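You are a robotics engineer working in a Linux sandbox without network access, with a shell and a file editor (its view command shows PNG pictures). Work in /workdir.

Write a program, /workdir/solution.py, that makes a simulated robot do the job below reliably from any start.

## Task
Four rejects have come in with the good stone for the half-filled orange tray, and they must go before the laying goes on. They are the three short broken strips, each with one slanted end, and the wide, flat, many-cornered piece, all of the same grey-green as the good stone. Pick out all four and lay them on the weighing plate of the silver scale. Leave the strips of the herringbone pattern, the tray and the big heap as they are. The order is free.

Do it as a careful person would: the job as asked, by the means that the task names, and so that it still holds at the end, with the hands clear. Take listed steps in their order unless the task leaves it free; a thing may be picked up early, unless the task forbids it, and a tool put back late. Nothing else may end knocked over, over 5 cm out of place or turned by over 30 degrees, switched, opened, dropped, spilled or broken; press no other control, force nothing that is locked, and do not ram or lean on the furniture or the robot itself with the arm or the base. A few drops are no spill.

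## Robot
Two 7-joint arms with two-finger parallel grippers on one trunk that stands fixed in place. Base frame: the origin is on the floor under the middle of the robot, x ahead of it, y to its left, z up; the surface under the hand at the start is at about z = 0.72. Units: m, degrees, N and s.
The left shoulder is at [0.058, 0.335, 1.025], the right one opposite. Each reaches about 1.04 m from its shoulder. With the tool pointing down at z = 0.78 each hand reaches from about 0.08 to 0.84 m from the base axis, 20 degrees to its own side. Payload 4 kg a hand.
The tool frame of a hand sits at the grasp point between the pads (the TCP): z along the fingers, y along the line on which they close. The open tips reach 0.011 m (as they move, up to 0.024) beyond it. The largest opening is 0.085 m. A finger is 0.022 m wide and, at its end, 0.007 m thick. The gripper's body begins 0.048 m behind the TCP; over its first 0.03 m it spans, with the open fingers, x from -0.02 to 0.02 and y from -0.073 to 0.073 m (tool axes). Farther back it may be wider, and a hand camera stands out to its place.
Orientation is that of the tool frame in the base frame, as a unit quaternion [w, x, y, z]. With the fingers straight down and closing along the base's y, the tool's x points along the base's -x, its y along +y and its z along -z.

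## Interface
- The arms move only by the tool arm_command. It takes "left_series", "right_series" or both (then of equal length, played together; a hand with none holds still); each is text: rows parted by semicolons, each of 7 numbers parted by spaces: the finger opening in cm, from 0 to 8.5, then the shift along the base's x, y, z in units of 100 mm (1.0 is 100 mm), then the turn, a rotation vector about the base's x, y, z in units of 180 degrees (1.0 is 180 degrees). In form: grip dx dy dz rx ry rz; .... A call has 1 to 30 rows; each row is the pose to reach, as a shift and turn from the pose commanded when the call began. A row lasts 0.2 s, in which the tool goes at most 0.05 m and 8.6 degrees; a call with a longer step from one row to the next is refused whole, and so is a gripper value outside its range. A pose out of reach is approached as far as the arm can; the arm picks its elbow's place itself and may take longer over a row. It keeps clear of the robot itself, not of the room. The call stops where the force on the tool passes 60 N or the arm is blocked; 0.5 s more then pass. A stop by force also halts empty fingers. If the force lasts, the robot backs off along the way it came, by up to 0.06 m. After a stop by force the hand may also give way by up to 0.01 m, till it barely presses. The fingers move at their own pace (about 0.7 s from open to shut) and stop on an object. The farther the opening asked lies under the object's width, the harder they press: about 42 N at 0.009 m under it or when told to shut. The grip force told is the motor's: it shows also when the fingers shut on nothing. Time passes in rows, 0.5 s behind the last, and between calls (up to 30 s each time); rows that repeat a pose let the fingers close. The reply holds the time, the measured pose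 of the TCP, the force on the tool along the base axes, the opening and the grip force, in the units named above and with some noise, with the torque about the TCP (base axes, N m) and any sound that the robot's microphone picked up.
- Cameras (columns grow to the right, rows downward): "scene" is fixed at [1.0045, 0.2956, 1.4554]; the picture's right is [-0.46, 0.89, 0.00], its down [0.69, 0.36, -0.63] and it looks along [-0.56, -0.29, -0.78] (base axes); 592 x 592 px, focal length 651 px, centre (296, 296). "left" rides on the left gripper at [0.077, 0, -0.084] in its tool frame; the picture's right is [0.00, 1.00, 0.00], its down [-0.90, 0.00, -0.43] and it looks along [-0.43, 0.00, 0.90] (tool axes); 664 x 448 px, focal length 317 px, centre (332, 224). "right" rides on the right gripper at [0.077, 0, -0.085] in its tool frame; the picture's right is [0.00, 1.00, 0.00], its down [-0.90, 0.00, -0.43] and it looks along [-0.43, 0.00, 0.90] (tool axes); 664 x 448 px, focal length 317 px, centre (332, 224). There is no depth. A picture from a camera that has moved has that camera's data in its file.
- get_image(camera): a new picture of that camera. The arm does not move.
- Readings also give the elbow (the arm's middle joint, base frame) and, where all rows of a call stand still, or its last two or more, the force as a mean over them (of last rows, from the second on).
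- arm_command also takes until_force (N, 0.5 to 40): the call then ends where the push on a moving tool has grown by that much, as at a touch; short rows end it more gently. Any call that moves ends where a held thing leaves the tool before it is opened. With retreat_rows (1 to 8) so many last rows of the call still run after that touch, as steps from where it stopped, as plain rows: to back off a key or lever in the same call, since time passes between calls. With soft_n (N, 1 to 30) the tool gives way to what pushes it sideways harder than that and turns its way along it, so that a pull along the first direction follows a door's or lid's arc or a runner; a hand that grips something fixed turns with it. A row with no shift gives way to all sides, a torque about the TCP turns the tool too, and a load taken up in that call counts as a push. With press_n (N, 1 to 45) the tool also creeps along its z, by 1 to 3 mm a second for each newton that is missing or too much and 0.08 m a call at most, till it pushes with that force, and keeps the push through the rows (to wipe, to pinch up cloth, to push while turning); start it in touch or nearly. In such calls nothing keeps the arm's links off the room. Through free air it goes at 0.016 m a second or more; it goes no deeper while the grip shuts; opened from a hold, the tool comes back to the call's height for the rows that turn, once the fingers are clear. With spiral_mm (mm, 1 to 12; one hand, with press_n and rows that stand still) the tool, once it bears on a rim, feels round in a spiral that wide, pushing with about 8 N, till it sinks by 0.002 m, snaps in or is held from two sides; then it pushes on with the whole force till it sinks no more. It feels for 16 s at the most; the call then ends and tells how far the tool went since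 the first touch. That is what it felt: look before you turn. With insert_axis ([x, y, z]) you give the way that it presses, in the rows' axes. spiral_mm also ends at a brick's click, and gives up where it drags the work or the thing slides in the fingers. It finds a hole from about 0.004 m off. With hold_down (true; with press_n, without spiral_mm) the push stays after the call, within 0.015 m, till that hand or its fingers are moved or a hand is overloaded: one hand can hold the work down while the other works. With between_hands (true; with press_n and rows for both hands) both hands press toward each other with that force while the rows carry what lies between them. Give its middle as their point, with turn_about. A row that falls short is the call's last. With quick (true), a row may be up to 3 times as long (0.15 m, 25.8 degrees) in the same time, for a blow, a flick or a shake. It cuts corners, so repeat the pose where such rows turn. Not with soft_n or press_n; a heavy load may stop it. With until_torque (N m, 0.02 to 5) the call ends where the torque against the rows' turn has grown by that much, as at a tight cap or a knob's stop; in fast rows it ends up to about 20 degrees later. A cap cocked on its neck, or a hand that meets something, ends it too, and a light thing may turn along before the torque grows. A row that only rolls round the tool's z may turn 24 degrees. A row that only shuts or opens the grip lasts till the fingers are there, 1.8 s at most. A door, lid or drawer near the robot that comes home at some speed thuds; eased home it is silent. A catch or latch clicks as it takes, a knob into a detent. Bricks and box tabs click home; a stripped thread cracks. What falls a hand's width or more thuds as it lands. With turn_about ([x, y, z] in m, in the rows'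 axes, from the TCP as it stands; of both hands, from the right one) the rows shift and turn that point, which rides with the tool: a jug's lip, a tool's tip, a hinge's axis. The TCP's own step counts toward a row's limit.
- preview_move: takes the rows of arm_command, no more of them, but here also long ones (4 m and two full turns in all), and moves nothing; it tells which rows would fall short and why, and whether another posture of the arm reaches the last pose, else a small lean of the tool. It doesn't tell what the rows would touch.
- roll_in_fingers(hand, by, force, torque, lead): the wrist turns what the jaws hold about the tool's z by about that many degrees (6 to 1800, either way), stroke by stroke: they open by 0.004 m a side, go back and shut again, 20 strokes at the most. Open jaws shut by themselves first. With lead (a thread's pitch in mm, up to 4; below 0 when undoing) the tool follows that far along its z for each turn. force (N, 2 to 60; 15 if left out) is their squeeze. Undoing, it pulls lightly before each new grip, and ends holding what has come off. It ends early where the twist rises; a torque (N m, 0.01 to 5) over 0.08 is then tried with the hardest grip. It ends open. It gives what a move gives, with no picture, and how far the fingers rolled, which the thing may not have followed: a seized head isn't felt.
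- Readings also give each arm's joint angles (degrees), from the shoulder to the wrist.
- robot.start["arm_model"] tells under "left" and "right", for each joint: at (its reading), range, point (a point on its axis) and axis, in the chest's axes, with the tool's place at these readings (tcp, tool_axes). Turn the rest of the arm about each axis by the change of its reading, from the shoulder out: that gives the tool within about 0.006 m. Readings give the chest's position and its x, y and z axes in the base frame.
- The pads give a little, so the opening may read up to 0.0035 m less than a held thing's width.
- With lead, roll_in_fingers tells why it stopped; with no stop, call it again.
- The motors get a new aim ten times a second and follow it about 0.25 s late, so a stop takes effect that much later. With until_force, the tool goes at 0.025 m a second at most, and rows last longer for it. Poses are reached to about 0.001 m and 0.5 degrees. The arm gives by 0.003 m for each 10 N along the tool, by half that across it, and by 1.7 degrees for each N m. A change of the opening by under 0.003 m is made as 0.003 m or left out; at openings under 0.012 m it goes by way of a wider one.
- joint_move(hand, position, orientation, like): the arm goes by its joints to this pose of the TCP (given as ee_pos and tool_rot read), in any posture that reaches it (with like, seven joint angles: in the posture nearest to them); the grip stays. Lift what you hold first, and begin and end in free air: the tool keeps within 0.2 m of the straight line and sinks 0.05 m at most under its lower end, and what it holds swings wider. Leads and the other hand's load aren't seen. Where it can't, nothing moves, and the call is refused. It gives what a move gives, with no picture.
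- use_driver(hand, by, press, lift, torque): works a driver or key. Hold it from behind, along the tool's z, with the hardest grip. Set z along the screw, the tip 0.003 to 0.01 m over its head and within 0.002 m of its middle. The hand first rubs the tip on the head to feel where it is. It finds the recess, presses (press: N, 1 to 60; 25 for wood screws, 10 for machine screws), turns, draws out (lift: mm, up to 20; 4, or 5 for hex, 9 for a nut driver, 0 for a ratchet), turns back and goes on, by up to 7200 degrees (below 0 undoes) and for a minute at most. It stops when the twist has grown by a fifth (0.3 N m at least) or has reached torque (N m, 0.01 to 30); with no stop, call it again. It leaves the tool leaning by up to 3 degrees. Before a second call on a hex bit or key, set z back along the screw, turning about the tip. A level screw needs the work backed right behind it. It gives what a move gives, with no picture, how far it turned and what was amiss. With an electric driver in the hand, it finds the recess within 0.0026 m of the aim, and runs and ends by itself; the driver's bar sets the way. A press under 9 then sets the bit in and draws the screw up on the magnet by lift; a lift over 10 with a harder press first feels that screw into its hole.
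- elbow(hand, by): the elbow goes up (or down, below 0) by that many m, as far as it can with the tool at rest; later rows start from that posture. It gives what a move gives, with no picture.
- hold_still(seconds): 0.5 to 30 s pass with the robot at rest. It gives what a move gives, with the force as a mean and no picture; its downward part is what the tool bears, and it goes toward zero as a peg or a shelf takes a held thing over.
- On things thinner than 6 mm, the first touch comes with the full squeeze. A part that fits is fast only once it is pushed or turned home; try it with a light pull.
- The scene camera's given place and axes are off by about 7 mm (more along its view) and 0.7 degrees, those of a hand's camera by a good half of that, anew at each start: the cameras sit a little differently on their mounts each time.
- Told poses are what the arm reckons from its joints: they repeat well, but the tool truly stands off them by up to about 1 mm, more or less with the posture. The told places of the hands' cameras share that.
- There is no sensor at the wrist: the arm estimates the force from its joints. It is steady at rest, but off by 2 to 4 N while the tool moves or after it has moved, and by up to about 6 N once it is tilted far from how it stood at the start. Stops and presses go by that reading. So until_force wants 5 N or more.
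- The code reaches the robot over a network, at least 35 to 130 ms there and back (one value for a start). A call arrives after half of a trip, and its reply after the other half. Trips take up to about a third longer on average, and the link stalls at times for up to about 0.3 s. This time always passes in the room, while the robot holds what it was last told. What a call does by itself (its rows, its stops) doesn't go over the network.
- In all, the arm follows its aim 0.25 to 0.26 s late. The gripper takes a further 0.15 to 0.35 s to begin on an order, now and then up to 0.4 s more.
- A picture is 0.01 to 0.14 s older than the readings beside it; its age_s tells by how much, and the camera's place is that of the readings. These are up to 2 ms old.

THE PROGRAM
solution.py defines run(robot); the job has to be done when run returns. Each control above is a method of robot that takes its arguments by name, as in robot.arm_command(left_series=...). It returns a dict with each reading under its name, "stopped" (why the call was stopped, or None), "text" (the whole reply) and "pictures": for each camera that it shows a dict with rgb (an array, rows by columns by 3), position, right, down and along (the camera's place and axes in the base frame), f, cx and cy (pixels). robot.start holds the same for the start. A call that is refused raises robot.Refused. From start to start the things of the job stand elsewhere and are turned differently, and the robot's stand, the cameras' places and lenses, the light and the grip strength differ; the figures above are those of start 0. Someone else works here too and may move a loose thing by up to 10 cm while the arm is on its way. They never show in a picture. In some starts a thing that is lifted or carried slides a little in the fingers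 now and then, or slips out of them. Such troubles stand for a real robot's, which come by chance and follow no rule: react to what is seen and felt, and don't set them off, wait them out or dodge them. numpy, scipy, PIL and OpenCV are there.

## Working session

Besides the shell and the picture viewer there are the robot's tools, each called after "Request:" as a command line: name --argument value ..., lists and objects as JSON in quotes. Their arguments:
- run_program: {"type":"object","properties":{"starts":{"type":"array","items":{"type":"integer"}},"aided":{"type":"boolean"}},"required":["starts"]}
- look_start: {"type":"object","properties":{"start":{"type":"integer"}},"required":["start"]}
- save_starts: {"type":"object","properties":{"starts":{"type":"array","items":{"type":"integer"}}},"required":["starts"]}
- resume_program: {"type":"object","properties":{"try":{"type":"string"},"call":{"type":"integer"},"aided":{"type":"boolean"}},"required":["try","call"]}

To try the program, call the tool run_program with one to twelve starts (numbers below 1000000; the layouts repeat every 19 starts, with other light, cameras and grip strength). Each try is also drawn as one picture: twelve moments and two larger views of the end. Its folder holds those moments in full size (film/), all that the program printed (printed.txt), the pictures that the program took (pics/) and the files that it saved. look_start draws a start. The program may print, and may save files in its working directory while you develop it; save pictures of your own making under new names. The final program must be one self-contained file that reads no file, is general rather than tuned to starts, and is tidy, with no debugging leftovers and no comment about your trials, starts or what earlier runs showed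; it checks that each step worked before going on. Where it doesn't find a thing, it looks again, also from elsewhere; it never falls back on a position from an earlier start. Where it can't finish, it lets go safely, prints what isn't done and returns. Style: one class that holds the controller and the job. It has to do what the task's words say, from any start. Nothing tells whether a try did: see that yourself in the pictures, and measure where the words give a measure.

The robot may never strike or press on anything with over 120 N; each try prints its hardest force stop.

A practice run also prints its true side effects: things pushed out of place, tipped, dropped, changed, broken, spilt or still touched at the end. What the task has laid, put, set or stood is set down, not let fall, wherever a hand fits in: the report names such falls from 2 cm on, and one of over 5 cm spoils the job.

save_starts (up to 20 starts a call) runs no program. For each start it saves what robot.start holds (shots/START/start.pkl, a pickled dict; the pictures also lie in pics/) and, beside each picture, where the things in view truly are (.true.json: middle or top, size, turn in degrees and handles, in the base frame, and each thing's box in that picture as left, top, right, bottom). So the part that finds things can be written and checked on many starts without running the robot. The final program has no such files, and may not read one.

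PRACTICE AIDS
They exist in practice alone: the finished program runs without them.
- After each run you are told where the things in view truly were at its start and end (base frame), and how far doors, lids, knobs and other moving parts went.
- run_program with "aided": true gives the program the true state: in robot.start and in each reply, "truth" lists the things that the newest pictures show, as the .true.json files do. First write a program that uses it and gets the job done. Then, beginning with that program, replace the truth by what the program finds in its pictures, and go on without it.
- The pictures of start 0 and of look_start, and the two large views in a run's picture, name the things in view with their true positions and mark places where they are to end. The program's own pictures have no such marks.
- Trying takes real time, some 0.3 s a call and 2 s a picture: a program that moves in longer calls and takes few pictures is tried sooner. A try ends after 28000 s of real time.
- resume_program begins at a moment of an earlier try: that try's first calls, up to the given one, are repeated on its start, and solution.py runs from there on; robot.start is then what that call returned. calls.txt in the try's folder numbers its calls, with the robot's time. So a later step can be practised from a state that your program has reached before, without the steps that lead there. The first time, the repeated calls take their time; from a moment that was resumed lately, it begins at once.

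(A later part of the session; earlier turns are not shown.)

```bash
        """Where points of the tool frame show, for a camera mounted at this place with these axes."""
        local = (points - place) @ axes
        return view["middle"] + view["f"] * local[..., :2] / np.maximum(local[..., 2:], 0.001)

    def mount_from_pads(self, view):
        """The camera's true place on the hand: the one that puts the open pads' edges where the picture has them."""
        pads = (self.gap / 2, -self.gap / 2)
        tip = self.tip_length(self.gap)
        edges = np.array([np.linspace([-PAD_HALF, y, tip - 0.033], [-PAD_HALF, y, tip - 0.007], 14) for y in pads]
                         + [np.linspace([-0.005, y, tip], [0.005, y, tip], 14) for y in pads])
        spots = self.pixels(view, edges, CAMERA_PLACE, CAMERA_AXES)
        normals = (spots[:, -1:] - spots[:, :1])[..., ::-1] * [1, -1]
        normals *= np.sign((view["middle"][0] - spots[:, :1, :1]) * normals[..., :1])
        normals /= np.linalg.norm(normals, axis=-1, keepdims=True)
        place = CAMERA_PLACE
        for step, count, blur in ((0.0015, 12, 2.5), (0.0005, 5, 1.2), (0.0001, 7, 1.0)):
            grey = cv2.GaussianBlur(view["colour"].mean(2), (0, 0), blur)
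            places = place + step * (np.indices([2 * count + 1] * 3).reshape(3, -1).T - count)
            spots = self.pixels(view, edges, places[:, None, None], CAMERA_AXES)
            beside, on_pad = (cv2.remap(grey, np.float32(spots + way * blur * normals).reshape(len(places), -1, 2),
                                        None, cv2.INTER_LINEAR) for way in (1, -1))
            place = places[(beside - on_pad).mean(1).argmax()]
        return place

    def level_camera(self, views):
        """Correct the camera's tilt, about the fingertips, so that overlapping views of the pattern agree."""
        grid = self.grid(self.tray, 0.0015)
        place, axes = self.mounts[self.hand]

        def mismatch(tilt, blur):
            twist = Rotation.from_rotvec(tilt, degrees=True).as_matrix()
            self.mounts[self.hand] = twist @ place, twist @ axes
            details, seen = [], []
            for view in views:
                colour, clear = self.flatten(view, grid, PATTERN)
                details.append(cv2.GaussianBlur(colour[..., 1], (0, 0), blur) - cv2.GaussianBlur(colour[..., 1], (0, 0), 3 * blur))
                seen.append(cv2.erode(clear, np.ones((9, 9))))
            details = np.multiply(details, seen)
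            energy = (details ** 2).sum(0)
            agreement = (details.sum(0) ** 2 - energy).sum() / (energy * (np.sum(seen, 0) - 1.0)).sum()
            return 0.002 * tilt @ tilt - agreement

        tilt = np.zeros(3)
        for blur in (1.6, 0.8):
            options = dict(initial_simplex=tilt + 0.5 * np.eye(4, 3), xatol=0.03, fatol=1)
            tilt = minimize(mismatch, tilt, (blur,), "Nelder-Mead", options=options).x
        mismatch(tilt, 1)

    def flatten(self, view, grid, level):
        """A picture laid out on a level plane, and where on the plane it is valid."""
        points = np.dstack([grid, np.full(grid.shape[:2], level)]) - view["position"]
        spots = np.float32(self.pixels(view, points @ view["orientation"], *self.mounts[view["hand"]]))
        return (cv2.remap(view["colour"], spots, None, cv2.INTER_LINEAR, borderMode=cv2.BORDER_REPLICATE),
                cv2.remap(view["clear"], spots, None, cv2.INTER_NEAREST))

    @staticmethod
    def opened(image, size, cell):
        """The image without its bright parts that are narrower than size."""
        disc = cv2.getStructuringElement(cv2.MORPH_ELLIPSE, [2 * round(size / cell / 2) + 1] * 2)
        return cv2.morphologyEx(image, cv2.MORPH_OPEN, disc)

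    def chart(self, views, box, cell, level):
        """Maps of a level plane, averaged over the views, so that only what lies at that level stays sharp.

        Edges are complex numbers whose angle is twice their direction; clutter is their strength alone.
        """
        grid = self.grid(box, cell)
        edge = np.zeros(grid.shape[:2], np.complex64)
        clutter, tint, seen = np.zeros((3, *edge.shape), np.float32)
        blur = max(1, 0.001 / cell)
        for view in views:
            colour, clear = self.flatten(view, grid, level)
            clear = cv2.erode(clear, np.ones((5, 5)))
            if not clear.any():
                continue
            own_tint = colour[..., 1] - colour[..., 0] - self.table_tint[view["hand"]]
            layers = np.dstack([cv2.GaussianBlur(self.opened(colour.mean(2), 0.004, cell), (0, 0), 0.7 * blur),
                                cv2.GaussianBlur(np.maximum(own_tint, -0.15), (0, 0), blur)])
            slope = (cv2.Sobel(layers, -1, 0, 1) + 1j * cv2.Sobel(layers, -1, 1, 0)) * np.float32(blur / 8)
            power = (np.abs(slope) ** 2).sum(2)
            local_power = (power + cv2.GaussianBlur(power, (0, 0), 1.5 * blur)) / 2
            edge -= clear * (slope ** 2).sum(2) / (local_power + FAINT_EDGE ** 2)
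            clutter += clear * power / (power + STRONG_EDGE ** 2)
            tint += clear * own_tint
            seen += clear
        count = np.maximum(seen, 1)
        return dict(grid=grid, cell=cell, level=level, seen=seen, edge=edge / count, clutter=clutter / count,
                    tint=cv2.GaussianBlur(tint / count, (0, 0), blur))

    # Finding things

    def match(self, chart, outlines, flaws=None):
        """For every cell, how well the best of the outlines fits with its origin there, and which one it is.

        An outline fits when each of its sides runs along an edge and no flaws lie within it.
        """
        margin = int(np.abs(np.vstack(outlines)).max() / chart["cell"]) + 1
        rows, columns = np.subtract(chart["edge"].shape, 2 * margin)
        real, imaginary = chart["edge"].real.copy(), chart["edge"].imag.copy()

        def mean(layer, points):
            cells = np.rint(points / chart["cell"]).astype(int) + margin
            return sum(layer[i:i + rows, j:j + columns] for i, j in cells) / len(cells)

        best, choice = np.full((rows, columns), -1.0), np.zeros((rows, columns), int)
        for number, outline in enumerate(outlines):
            scores = []
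            for points in self.sides(outline, max(0.002, 3 * chart["cell"])):
                if len(points) > 2:
                    doubled = np.float32(2 * np.arctan2(*(points[-1] - points[0])[::-1]))
                    scores.append(mean(real * np.cos(doubled) + imaginary * np.sin(doubled), points))
            score = 0.6 * np.min(scores, 0) + 0.4 * np.mean(scores, 0)
            if flaws is not None:
                inner = self.face(outline, 0.001, 0.003)
                score -= mean(flaws, inner[::len(inner) // 24])
            choice[score > best] = number
            best = np.maximum(best, score)
        return np.pad(best, margin, constant_values=-1), np.pad(choice, margin)

    def best_match(self, chart, shape, angles, flaws=None):
        """The score, place and angle at which a shape fits best."""
        score, choice = self.match(chart, [self.turned(shape, angle) for angle in angles], flaws)
        cell = np.unravel_index(score.argmax(), score.shape)
        return score[cell], chart["grid"][cell], angles[choice[cell]]

    def stone_flaws(self, chart):
        """What speaks against a stone's face: edges on it, and a wrong colour, save in the glare of the scale."""
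        off_colour = 1 - np.clip(chart["tint"] / STONE_TINT, 0, 1)
        if chart["level"] > PLATE + 0.005:
            off_colour[self.depth_in(self.from_scale(SCALE), chart["grid"]) > 0] = 0
        return chart["clutter"] + off_colour + (chart["seen"] == 0)

    def laid_pattern(self, chart):
        """Where there is stone over a wider area than a strip's."""
        return self.opened(np.uint8(chart["tint"] > 0.7 * STONE_TINT), 0.026, chart["cell"]) > 0

    def find_tray(self, views):
        """The box round the orange area that holds the most stone, or None."""
        chart = self.chart(views, WORKSPACE, 0.002, PATTERN)
        stone, orange = self.laid_pattern(chart), chart["tint"] < ORANGE_TINT
        count, labels = cv2.connectedComponents(cv2.dilate(np.uint8(stone | orange), np.ones((7, 7))))
        stone_area, orange_area = (np.bincount(labels[mask], minlength=count) * 0.002 ** 2 for mask in (stone, orange))
        filled = np.where(orange_area > 0.002, stone_area, 0)
        return self.box_round(chart["grid"][labels == filled.argmax()], 0) if filled.max() > 0.005 else None

    def find_scale(self, views, box):
        """The scale's centre and angle, from its four edges and its tare button, or None."""
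        chart = self.chart(views, self.box_round(box, 0.14), 0.002, PLATE)
        _, centre, angle = self.best_match(chart, SCALE, np.arange(0, 180, 1.5))
        chart = self.chart(views, self.box_round(centre, 0.15), 0.001, PLATE)
        score, centre, angle = self.best_match(chart, SCALE, angle + np.arange(-2, 2.1, 0.5))
        marks = [chart["clutter"][np.linalg.norm(chart["grid"] - centre - self.turned(TARE_BUTTON, angle + half), axis=-1) < 0.012].mean()
                 for half in (0, 180)]
        self.note("scale", score, centre, angle, marks)
        if score < MATCH_NEEDED or abs(marks[0] - marks[1]) < 0.08:
            return None
        return centre, angle + 180 * int(np.argmax(marks))

    def scale_in_place(self, view):
        """Whether the scale's edges, as far as this picture shows them, are where they were."""
        outline = self.from_scale(SCALE)
        chart = self.chart([view], self.box_round(outline, 0.01), 0.001, PLATE)
        support = []
        for points in self.sides(outline, 0.003):
            doubled = 2 * np.arctan2(*(points[-1] - points[0])[::-1])
            along = cv2.dilate(np.float32((chart["edge"] * np.exp(-1j * doubled)).real), np.ones((9, 9)))
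            cells = tuple(np.rint((points[5:-5] - chart["grid"][0, 0]) / chart["cell"]).astype(int).T)
            support += list(along[cells][chart["seen"][cells] > 0])
        self.note("in place", len(support), np.mean(np.greater(support, 0.7)))
        return len(support) > 10 and np.mean(np.greater(support, 0.7)) > 0.6

    def learn_piece(self, charts):
        """The piece is the one wide stone face without joints: note its outline."""
        best = MATCH_NEEDED
        for chart in charts:
            smooth = np.uint8((chart["clutter"] < 0.35) & (chart["tint"] > 0.6 * STONE_TINT))
            faces = self.opened(cv2.morphologyEx(smooth, cv2.MORPH_CLOSE, np.ones((1, 1))), 0.016, chart["cell"])
            for contour in cv2.findContours(cv2.dilate(faces, np.ones((3, 3))), cv2.RETR_EXTERNAL, cv2.CHAIN_APPROX_NONE)[0]:
                hull = cv2.approxPolyDP(cv2.convexHull(contour), 1, True)[:, 0]
                area = cv2.contourArea(hull) * chart["cell"] ** 2
                if 0.0014 < area < 0.004 and min(cv2.minAreaRect(hull)[1]) * chart["cell"] > 0.035:
                    outline = chart["grid"][hull[:, 1], hull[:, 0]]
                    shape = outline - self.centroid(outline)
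                    score = self.best_match(chart, shape, [0], self.stone_flaws(chart))[0]
                    self.note("learn", chart["level"], self.centroid(outline), area, len(hull), score)
                    if score > best:
                        best, self.shapes["piece"] = score, [shape, shape * [1, -1]]

    def find_stones(self, views, box, levels):
        """The rejects that lie in a box with their tops near one of the levels, the piece first."""
        charts = [self.chart(views, self.box_round(box, 0.035), 0.001, level) for level in levels]
        if "piece" not in self.shapes:
            self.learn_piece(charts)
        grid, raised = charts[0]["grid"], levels > PATTERN + 0.006
        ground = self.chart(views, self.box_round(box, 0.035), 0.001, PATTERN)
        pattern, depth_on_scale = self.laid_pattern(ground), self.depth_in(self.from_scale(SCALE), grid)
        free, stones = np.ones(pattern.shape, bool), []
        for kind in filter(self.shapes.__contains__, WANTED):
            angles = np.arange(0, 360, 5)
            outlines = [self.turned(shape, angle) for shape in self.shapes[kind] for angle in angles]
            scores, choices = np.swapaxes([self.match(chart, outlines, self.stone_flaws(chart)) for chart in charts], 0, 1)
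            scores[np.ix_(levels < PLATE + 0.005)] -= depth_on_scale > 0.01
            if kind == "strip" and not raised.all():
                # A strip on the pattern must show sharper above it than the laid strips do in their own plane.
                laid = cv2.dilate(scores[~raised].max(0), np.ones((7, 7)))
                stands_out = raised[:, None, None] & (scores > np.maximum(laid, MATCH_NEEDED_ON_PATTERN)) & (ground["seen"] > 1)
                scores[pattern & ~stands_out] = -1
            for _ in range(WANTED[kind]):
                level, row, column = np.unravel_index(np.where(free, scores, -1).argmax(), scores.shape)
                self.note("cand", kind, scores[level, row, column], grid[row, column], levels[level], int(choices[level, row, column]) // 72)
                if scores[level, row, column] < MATCH_NEEDED:
                    break
                number = int(choices[level, row, column])
                outline = outlines[number] + grid[row, column]
                stones.append(dict(kind=kind, outline=outline, top=levels[level], angle=angles[number % len(angles)]))
                free &= self.depth_in(outline, grid) < -0.006
        for stone in stones:
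            # What stands high enough round a stone to be in the fingers' way.
            tips = stone["top"] - BITE
            blocked = ((depth_on_scale > 0) & (tips < PLATE - 0.002)) | (pattern & (tips < PATTERN - 0.002))
            blocked |= (ground["tint"] < ORANGE_TINT) & (tips < TABLE + 0.005)
            for other in stones:
                blocked |= (self.depth_in(other["outline"], grid) > 0) & (tips < other["top"])
            distance = -self.depth_in(stone["outline"], grid)
            stone["obstacles"] = grid[::2, ::2][(blocked & (distance > 0.003) & (distance < 0.03))[::2, ::2]]
        return stones

    def look_closely(self, stone):
        """The stone as the working hand's camera shows it now; it must still be about where it was."""
        centre = self.centroid(stone["outline"])
        shape = stone["outline"] - centre
        chart = self.chart([self.photograph()], self.box_round(centre, np.abs(shape).max() + 0.011), 0.0005, stone["top"])
        score, centre, angle = self.best_match(chart, shape, np.arange(-9, 10), self.stone_flaws(chart))
        self.note("close", score, centre - self.centroid(stone["outline"]), angle)
        if score < MATCH_NEEDED:
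            raise RuntimeError("the stone is no longer where it was")
        return dict(stone, outline=centre + self.turned(shape, angle), angle=stone["angle"] + angle)

    # Looking round

    def overview(self, level):
        views = []
        for hand in ("right", "left"):
            self.use(hand)
            views += [self.look_down(x, 0.12 * SIDE[hand], level) for x in (0.64, 0.42)]
        return views

    def find_tray_and_scale(self):
        for level in (1.15, 1.08, 1.22):
            views = self.overview(level)
            self.tray, self.scale = self.find_tray(views), self.find_scale(views, WORKSPACE)
            if self.tray is not None and self.scale is not None:
                return
        raise RuntimeError("the tray or the scale cannot be found")

    def survey(self, box):
        """Overlapping pictures of a box on the table, taken by the hand on the tray's side."""
        self.use("left" if self.tray[:, 1].mean() > -0.03 else "right")
        (near, right), (far, left) = box
        columns = np.linspace(right + 0.07, left - 0.07, int((left - right - 0.14) / 0.21) + 2)
        rows = np.linspace(near - 0.1, far - 0.12, int((far - near) / 0.115) + 2)
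        return [self.look_down(x, y, TABLE + 0.24) for k, x in enumerate(rows) for y in columns[::(-1) ** k]]

    def inspect_scale(self, expected=0):
        """Find the scale again and note what lies on it, looking from elsewhere too if that is less than expected."""
        found = []
        for shift in ((-0.075, 0, 0.33), (-0.12, 0.09, 0.3), (-0.12, -0.09, 0.3), (-0.15, 0, 0.45), (0, 0, 0.45)):
            views = [self.look_down(*np.append(self.scale[0], PLATE) + shift)]
            scale = self.find_scale(views, self.box_round(self.scale[0], 0.12))
            if scale is not None:
                self.scale = scale
                found.append(self.find_stones(views, self.box_round(self.from_scale(SCALE), 0), np.array([PLATE + THICKNESS])))
                if len(found[-1]) >= expected or len(found) == 3:
                    break
        if not found:
            raise RuntimeError("the scale is not in sight")
        self.on_scale = max(found, key=len)

    def on_pan(self, stone):
        return stone["top"] > PLATE and self.depth_in(self.from_scale(PAN), stone["outline"]).min() > -0.002

    def missing(self):
        """How many of each kind do not lie on the pan yet."""
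        laid = [stone["kind"] for stone in self.on_scale if self.on_pan(stone)]
        return {kind: count - laid.count(kind) for kind, count in WANTED.items() if count > laid.count(kind)}

    def search(self):
        """Look for the missing rejects: where one was lost, then in the tray, then all round."""
        boxes = [self.tray, self.box_round(np.vstack([self.tray, self.from_scale(SCALE)]), 0.1)]
        if self.lost_near is not None:
            boxes.insert(0, self.box_round(self.lost_near, 0.12))
        self.lost_near = None
        for box in boxes:
            box = np.clip(box, *WORKSPACE)
            self.waiting = self.unfinished(self.find_stones(self.survey(box), box, TOP_LEVELS))
            if self.waiting:
                return

    def unfinished(self, stones):
        return [stone for stone in stones if stone["kind"] in self.missing() and not self.on_pan(stone)]

    # Planning

    def pinches(self, stone):
        """Ways to pinch a stone as (cost, closing direction, point, width), the best first.

        A good one has flat, parallel faces under the pads, lies near the middle and leaves room for the fingers.
        """
        centre = self.centroid(stone["outline"])
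        ring = np.vstack([stone["outline"], *self.sides(stone["outline"], 0.0005)]) - centre
        stations = np.arange(-30, 31) * 0.001
        found = []
        for direction in range(180):
            across, along = self.turned(ring, -direction).T
            obstacle_across, obstacle_along = self.turned(stone["obstacles"] - centre, -direction).T
            level = np.abs(along - stations[:, None]) < 0.0005
            high, low = np.where(level, across, -1).max(1), np.where(level, across, 1).min(1)
            options = []
            for k in range(11, len(stations) - 11):
                upper, lower = high[k - 11:k + 12].max(), low[k - 11:k + 12].min()
                width, middle = upper - lower, (upper + lower) / 2
                if not 0.005 < width < WIDE_OPEN - 0.012:
                    continue
                slack = np.minimum(width - high[k - 5:k + 6] + low[k - 5:k + 6], 0.008).mean()
                in_the_way = np.sum((np.abs(obstacle_along - stations[k]) < PAD_HALF + 0.001)
                                    & (np.abs(obstacle_across - middle) < (width + self.clearance(width)) / 2 + FINGER + 0.001))
                point = centre + self.turned([middle, stations[k]], direction)
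                failures = sum(np.linalg.norm(point - place) < 0.006 and abs((direction - tried + 90) % 180 - 90) < 15
                               for place, tried in self.failed_grasps)
                cost = slack / 0.0006 + (stations[k] / 0.01) ** 2 + 3 * np.sqrt(in_the_way) + 2 * failures
                options.append((cost, direction, point, width))
            found += sorted(options, key=lambda option: option[0])[:1]
        return sorted(found, key=lambda option: option[0])

    def plan_grasp(self, stone):
        """The best pinch that a hand reaches with its fingers as upright as can be."""
        leans = np.mgrid[-30:37, -14:15].reshape(2, -1).T
        best = dict(cost=np.inf)
        for cost, direction, point, width in self.pinches(stone):
            if cost > best["cost"]:
                break
            cost = cost + (leans[:, 0] / 25) ** 2 + (np.radians(leans[:, 1]) * max(width, 0.014) / 0.0012) ** 2
            target = np.append(point, stone["top"])
            for hand, side in SIDE.items():
                for yaw in (side * (side * (direction - 90) % 180 + half) for half in (0, 180)):
                    attitudes = np.column_stack([np.full(len(leans), float(yaw)), leans])
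                    reached = (self.within_reach(hand, target - self.bite_point(attitudes, width), attitudes)
                               & self.within_reach(hand, target - self.tip_corner(attitudes, 0, 0.004), attitudes))
                    costs = np.where(reached, cost + 0.2 * (hand != self.hand) + abs(side * yaw - 135) / 1000, np.inf)
                    if costs.min() < best["cost"]:
                        best = dict(cost=costs.min(), hand=hand, attitude=attitudes[costs.argmin()],
                                    direction=direction, point=point, width=width)
        if best["cost"] == np.inf:
            raise RuntimeError("the stone lies out of reach")
        return best

    def plan_place(self, stone, grasp, held_at):
        """The tool's pose at carrying height over a free part of the pan, as near to a regular slot as can be."""
        centre = self.centroid(stone["outline"])
        jaws = SQUARE * [grasp["width"] / 2 + 0.005 + FINGER, PAD_HALF + 0.002]
        parts = (stone["outline"] - centre, self.turned(jaws, grasp["direction"]) + grasp["point"] - centre)
        body = np.vstack([points for part in parts for points in self.sides(part, 0.003)] + [[[0, 0]]])
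        spots = self.from_scale(self.face(PAN, 0.002))
        slots = self.from_scale(SLOTS[stone["kind"]])
        off_slot = (np.linalg.norm(spots[:, None] - slots, axis=-1) / 0.01 + 0.3 * np.arange(len(slots))).min(1)
        crosswise = (self.scale[1] - stone["angle"]) % 180 - 90 if stone["kind"] == "strip" else 0
        best = (np.inf, None, None)
        for step in range(-180, 181, 15):
            turn = crosswise + step
            attitude = grasp["attitude"] + [turn, 0, 0]
            places = np.column_stack([spots + self.turned(held_at[:2] - centre, turn), np.full(len(spots), held_at[2])])
            fits = self.within_reach(self.hand, places, attitude)
            fits &= self.depth_in(self.from_scale(PAN), spots[:, None] + self.turned(parts[0], turn)).min(1) > 0.004
            for other in self.on_scale:
                if self.depth_in(other["outline"], centre) < 0:
                    fits &= self.depth_in(other["outline"], spots[:, None] + self.turned(body, turn)).max(1) < -0.003
            skew = abs(np.sin(np.radians(step))) if stone["kind"] == "strip" else 0
            costs = np.where(fits, off_slot + 8 * skew + abs(turn) / 90, np.inf)
            if costs.min() < best[0]:
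                best = (costs.min(), places[costs.argmin()], attitude)
        if best[1] is None:
            raise RuntimeError("there is no room on the plate")
        return best[1:]

    # Handling

    def approach(self, stone):
        """Come to just over a stone and see it from there; returns it and the grasp for it."""
        grasp = self.plan_grasp(stone)
        for _ in range(3):
            self.use(grasp["hand"])
            attitude = grasp["attitude"]
            place = np.append(grasp["point"], stone["top"]) - self.bite_point(attitude, grasp["width"])
            self.move(place - self.rotation(attitude).apply([0, 0, 0.055]), attitude, WIDE_OPEN)
            stone = self.look_closely(stone)
            grasp = self.plan_grasp(stone)
            if grasp["hand"] == self.hand and abs(grasp["attitude"][0] - attitude[0]) < 15:
                return stone, grasp
        raise RuntimeError("no steady grasp for the stone")

    def feel_top(self, stone, grasp):
        """The height of the stone's top as the arm reckons it, felt with the shut fingertips."""
        attitude = grasp["attitude"]
        place = np.append(grasp["point"], stone["top"]) - self.tip_corner(attitude, 0, 0.004)
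        self.move(place + 0.03 * UP, attitude, 0)
        self.move(place + 0.012 * UP, attitude, step=0.01, tolerance=0.0015)
        touched = self.feel_down(place - 0.009 * UP, attitude)
        top = (self.position + self.tip_corner(self.attitude, 0, FINGER))[2]
        self.rise(0.012)
        self.note("top", top, stone["top"])
        if not touched or top < stone["top"] - 0.0055:
            raise RuntimeError("there is no stone under the fingers")
        return top

    def pick(self, stone, grasp):
        """Pinch the stone's upper part, clear of the ribs and joints under it; returns the pose to lift it to."""
        attitude, width = grasp["attitude"], grasp["width"]
        top = self.feel_top(stone, grasp)
        place = np.append(grasp["point"], 0) - self.bite_point(attitude, width)
        place[2] = top - BITE - self.tip_corner(attitude, width, FINGER / 2)[2]
        self.move(place + 0.016 * UP, attitude, width + self.clearance(width))
        self.move(place + 0.008 * UP, attitude, step=0.004, tolerance=0.0007)
        if self.feel_down(place, attitude):
            raise RuntimeError("a finger met something beside the stone")
        self.note("down", self.position - place)
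        self.move(self.position, attitude, 0)
        self.note("shut", self.position - place, self.gap)
        if not self.holding or abs(self.gap - width) > 0.008:
            raise RuntimeError("the fingers did not close on the stone")
        return place + max(CARRY_LEVEL - top + THICKNESS, 0.015) * UP

    def carry(self, position, attitude, step):
        self.move(position, attitude, step=step)
        if not self.holding:
            raise RuntimeError("the stone slipped out of the fingers")

    def let_go(self, depth):
        """Lower what the hand holds until it rests on something, open the fingers a little and draw back."""
        if self.holding and not self.feel_down(self.position - depth * UP, self.attitude):
            raise RuntimeError("nothing bears the stone")
        if self.holding:
            self.opening[self.hand] = min(self.gap + 0.01, WIDE_OPEN)
            self.rise(0.0015)
        self.rise(0.04)

    def transfer(self, stone):
        stone, grasp = self.approach(stone)
        self.note("grasp", stone["kind"], grasp)
        self.failed_grasps.append((grasp["point"], grasp["direction"]))
        held_at = self.pick(stone, grasp)
        self.carry(held_at, grasp["attitude"], 0.008)
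        for _ in range(3):
            place, attitude = self.plan_place(stone, grasp, held_at)
            if self.position[2] > place[2] + 0.02:
                self.carry(place + 0.02 * UP, attitude, 0.025)
            self.carry(place, attitude, 0.025)
            if self.scale_in_place(self.photograph()):
                break
            self.carry(place + 0.03 * UP, attitude, 0.015)
            self.inspect_scale()
        self.failed_grasps.pop()
        self.let_go(CARRY_LEVEL - PLATE + 0.01)

    def recover(self, stone):
        """After a step went wrong: empty the hand safely and remember where to look."""
        self.lost_near = [self.position[:2], self.centroid(stone["outline"])]
        self.waiting = []
        self.let_go(self.position[2] - TABLE)

    # The job

    def clear_rejects(self):
        for hand in SIDE:
            self.hand = hand
            self.rest()
        self.find_tray_and_scale()
        views = self.survey(self.tray)
        self.level_camera(views)
        self.waiting = self.find_stones(views, self.tray, TOP_LEVELS)
        expected = 0
        for _ in range(ATTEMPTS):
            self.inspect_scale(expected)
            if not self.missing():
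                return
            self.waiting = self.unfinished(self.on_scale) or self.unfinished(self.waiting)
            if not self.waiting:
                self.search()
            if not self.waiting:
                raise RuntimeError("no further reject can be found")
            stone, expected = self.waiting.pop(0), len(self.on_scale)
            try:
                self.transfer(stone)
                expected = min(expected + 1, sum(WANTED.values()))
            except (RuntimeError, self.robot.Refused) as trouble:
                print(f"Looking again for the {stone['kind']}: {trouble}")
                self.recover(stone)
        self.inspect_scale(expected)

    def run(self):
        try:
            self.clear_rejects()
        except (RuntimeError, self.robot.Refused) as trouble:
            print(f"Stopping: {trouble}")
        self.rest()
        missing = ", ".join(f"{count} {kind}" for kind, count in self.missing().items())
        print(f"Not done; not on the plate: {missing}" if missing else "All four rejects lie on the weighing plate.")


def run(robot):
    RejectPicker(robot).run()
E
cat > dev_tail.py <<'E'


import pickle, time
_f = open('notes.txt', 'w'); _log = []
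def _fmt(a):
    if isinstance(a, dict): return '{' + ' '.join(k + '=' + _fmt(v) for k, v in a.items() if k not in ('obstacles', 'outline')) + '}'
    if isinstance(a, (list, tuple, np.ndarray)): return '[' + ' '.join(_fmt(v) for v in a) + ']'
    if isinstance(a, (float, np.floating)): return '%.4g' % round(float(a), 4)
    return str(a)
RejectPicker.note = lambda s, *a: print('%5.1f' % s.readings.get('clock', 0), *map(_fmt, a), file=_f, flush=True)
_photo = RejectPicker.photograph
def _photograph(s):
    import sys
    v = _photo(s); fr = sys._getframe(1); tag = fr.f_code.co_name
    if tag == 'look_down':
        fr = fr.f_back
        while fr.f_code.co_name.startswith('<'): fr = fr.f_back
        tag = fr.f_code.co_name
    _log.append(dict(tag=tag, cam=s.hand, last={k: v for k, v in s.readings.items() if k not in ('pictures', 'truth')}, scale=s.scale, mount=s.mounts[s.hand]))
    pickle.dump(_log, open('log.pkl', 'wb')); return v
RejectPicker.photograph = _photograph
E
cat > t4.py <<'E'
from offline import *
exec(open('main.py').read()); src=open('dev_tail.py').read(); exec(src[src.index('def _fmt'):src.index('RejectPicker.note')])
NOTES=[]
RejectPicker.note=lambda s,*a: NOTES.append(' '.join(map(_fmt,a)))
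def sets():
    for run in sorted(glob.glob('runs/00[4789]_*')):
        try: L=runpics(run)
        except: continue
        for tag in ('survey','survey0','survey1','survey2'):
            if any(l['tag']==tag for l in L): yield run,tag,L
ALL=list(sets())
def prep(run,tag,L):
    d=RejectPicker(types.SimpleNamespace(start={}))
    H=[shoot(d,l) for l in L if l['tag']=='high'][::-1]
    d.mounts={}; d.table_tint={}
    H=[shoot(d,l) for l in [l for l in L if l['tag']=='high'][::-1]]
    V0=[shoot(d,l) for l in L if l['tag'] in('survey','survey0')]
    d.scale=d.find_scale(H,WORKSPACE); d.tray=d.find_tray(H+V0[-2:]*(len(H)==1))
    d.level_camera(V0)
    V=[shoot(d,l) for l in L if l['tag']==tag]
    U=[]
    for t in [t for v in V for t in v['log']['truth'] if t['name'].startswith('broken') and t['centre'][2]>0]:
        if not any(np.linalg.norm(np.subtract(t['centre'],u['centre']))<0.005 for u in U): U.append(t)
    return d,V0,V,U
def work(k):
    run,tag,L=ALL[k]; NOTES.clear(); d,V0,V,U=prep(run,tag,L); t0=time.time()
    d.learn_piece([d.chart(V0,d.box_round(d.tray,0.035),0.001,z) for z in TOP_LEVELS])
    box=d.tray.copy()
    if tag in('survey1','survey2'): box[0,0]-=0.19
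    S=d.find_stones(V,box,TOP_LEVELS)
    out=[n for n in NOTES if not n.startswith('cand') and tag in('survey','survey0')]; c=[n.split() for n in NOTES if n.startswith('cand')]
    r=[]
    for n in c:
        p=np.array([float(n[3][1:]),float(n[4][:-1])]); near=[t for t in U if n[1] in t['name'] and np.linalg.norm(p-t['centre'][:2])<0.009]
        r.append('%s %.2f '%(n[1][0],float(n[2]))+('[z%.0f/%.0f e%.1f s%s]'%(float(n[5])*1000-700,near[0]['foot_top_z'][1]*1000-700,1000*np.linalg.norm(p-near[0]['centre'][:2]),n[6]) if near else 'X'+n[3]+n[4]+n[5]+' s'+n[6]))
    miss=[(t['centre'],t['tilt']) for t in U if not any(np.linalg.norm(d.centroid(s['outline'])-t['centre'][:2])<0.01 for s in S)]
    return '%s %s %s MISS %s %.0fs'%(run[5:],tag[6:],' | '.join(r),miss,time.time()-t0)+''.join('\n      '+o for o in out*('V' in sys.argv))
if __name__=='__main__':
    from multiprocessing import Pool
    cv2.setNumThreads(1)
    with Pool(2) as P:
        for r in P.imap(work,range(0,len(ALL),int(sys.argv[1]))): print(r,flush=True)
E
export OMP_NUM_THREADS=1; time python3 t4.py 3 V
```

```text
004_start1  p 0.33 [z40/40 e2.8 s1] | s 0.82 [z32/32 e0.0 s1] | s 0.68 [z32/35 e0.0 s1] | s 0.60 [z32/35 e1.4 s1] MISS [] 5s
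      scale 0.8435 [0.581 -0.05] -0.5 [0.4838 0.0008]
      learn 0.728 [0.8763 0.0936] 0.002 13 0.1845
      learn 0.732 [0.8754 0.0936] 0.0021 13 0.1938
      learn 0.736 [0.8733 0.0925] 0.0021 12 0.2705
      learn 0.74 [0.8705 0.0924] 0.002 13 0.2733
      learn 0.746 [0.8689 0.0912] 0.0018 13 0.1872
      learn 0.752 [0.8669 0.0913] 0.0016 12 0.1316
004_start17  p 0.36 [z36/40 e5.8 s0] | s 0.73 [z28/32 e3.0 s1] | s 0.65 [z32/35 e1.0 s1] | s 0.62 [z32/35 e2.0 s1] MISS [] 7s
      scale 0.6155 [0.531 -0.101] -1.5 [0.4575 0.0005]
      learn 0.728 [0.8272 0.0448] 0.002 12 0.1255
      learn 0.732 [0.8258 0.0449] 0.002 13 0.2063
      learn 0.736 [0.8236 0.0441] 0.0021 12 0.2574
      learn 0.74 [0.8203 0.0434] 0.0019 13 0.2377
      learn 0.746 [0.8187 0.0418] 0.0019 13 0.1545
      learn 0.752 [0.8165 0.0433] 0.0016 14 0.1115
004_start9  p 0.34 [z40/40 e1.0 s1] | s 0.71 [z32/32 e1.0 s1] | s 0.69 [z32/35 e1.4 s1] | s 0.67 [z32/35 e0.0 s1] MISS [] 6s
      scale 0.5158 [0.525 -0.099] 2 [0.459 0.0001]
      learn 0.728 [0.8269 0.0427] 0.002 11 0.1149
      learn 0.732 [0.8255 0.0426] 0.0021 13 0.1729
      learn 0.736 [0.8235 0.0419] 0.0021 12 0.2502
      learn 0.74 [0.8209 0.0419] 0.002 13 0.2205
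      learn 0.746 [0.8185 0.0399] 0.0018 14 0.1778
      learn 0.752 [0.8166 0.0396] 0.0015 12 0.094
007_start10 2 p 0.44 [z28/28 e3.0 s1] | s 0.74 [z28/32 e2.2 s1] | s 0.62 [z32/35 e1.4 s1] | s 0.34 X[0.892-0.053]0.752 s2 MISS [([0.525, 0.004, 0.727], 90)] 12s
007_start13 2 p 0.34 [z40/40 e0.0 s1] | s 0.80 [z32/32 e0.0 s1] | s 0.65 [z28/28 e1.0 s1] | s 0.30 X[0.8640.043]0.752 s2 MISS [([0.54, 0.003, 0.727], 90)] 11s
007_start3 2 p 0.42 [z28/28 e3.2 s0] | s 0.69 [z32/32 e1.0 s1] | s 0.58 [z28/28 e1.4 s1] | s 0.41 [z40/46 e1.0 s1] MISS [] 11s
007_start5 2 p 0.42 [z28/28 e3.2 s0] | s 0.69 [z28/28 e3.0 s1] | s 0.61 [z32/35 e2.2 s1] | s 0.52 [z28/28 e3.0 s1] MISS [] 10s
008_start14 2 p 0.35 [z28/28 e5.0 s1] | s 0.67 [z32/35 e1.0 s1] | s 0.65 [z28/32 e1.4 s1] | s 0.54 [z46/46 e1.0 s1] MISS [] 10s
008_start6 2 p 0.44 [z28/28 e3.2 s1] | s 0.61 [z40/40 e1.4 s1] | s 0.31 X[0.913-0.001]0.752 s2 | s 0.29 [z28/35 e1.4 s1] MISS [([0.543, -0.069, 0.742], 0)] 10s
008_start8 2 p 0.40 [z32/28 e6.7 s0] | s 0.63 [z40/40 e1.0 s1] | s 0.63 [z32/34 e1.4 s1] | s 0.33 X[0.896-0.054]0.746 s2 MISS [([0.547, -0.123, 0.742], 0)] 10s
009_start12 2 p 0.32 [z36/40 e2.8 s1] | s 0.66 [z32/35 e1.0 s1] | s 0.51 [z40/40 e0.0 s1] | s 0.38 [z40/40 e1.4 s1] MISS [] 11s
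009_start15 2 p 0.26 [z32/47 e5.0 s1] | s 0.50 [z40/40 e0.0 s1] | s 0.39 [z40/40 e1.0 s1] | s 0.37 [z40/40 e1.0 s1] MISS [] 10s
009_start16 2 p 0.38 [z40/40 e2.2 s1] | s 0.53 [z40/40 e1.4 s1] | s 0.42 X[0.876-0.002]0.74 s3 | s 0.40 [z40/40 e0.0 s1] MISS [([0.848, -0.025, 0.736], 0)] 10s
real	1m16.088s
user	2m24.474s
sys	0m1.466s
```

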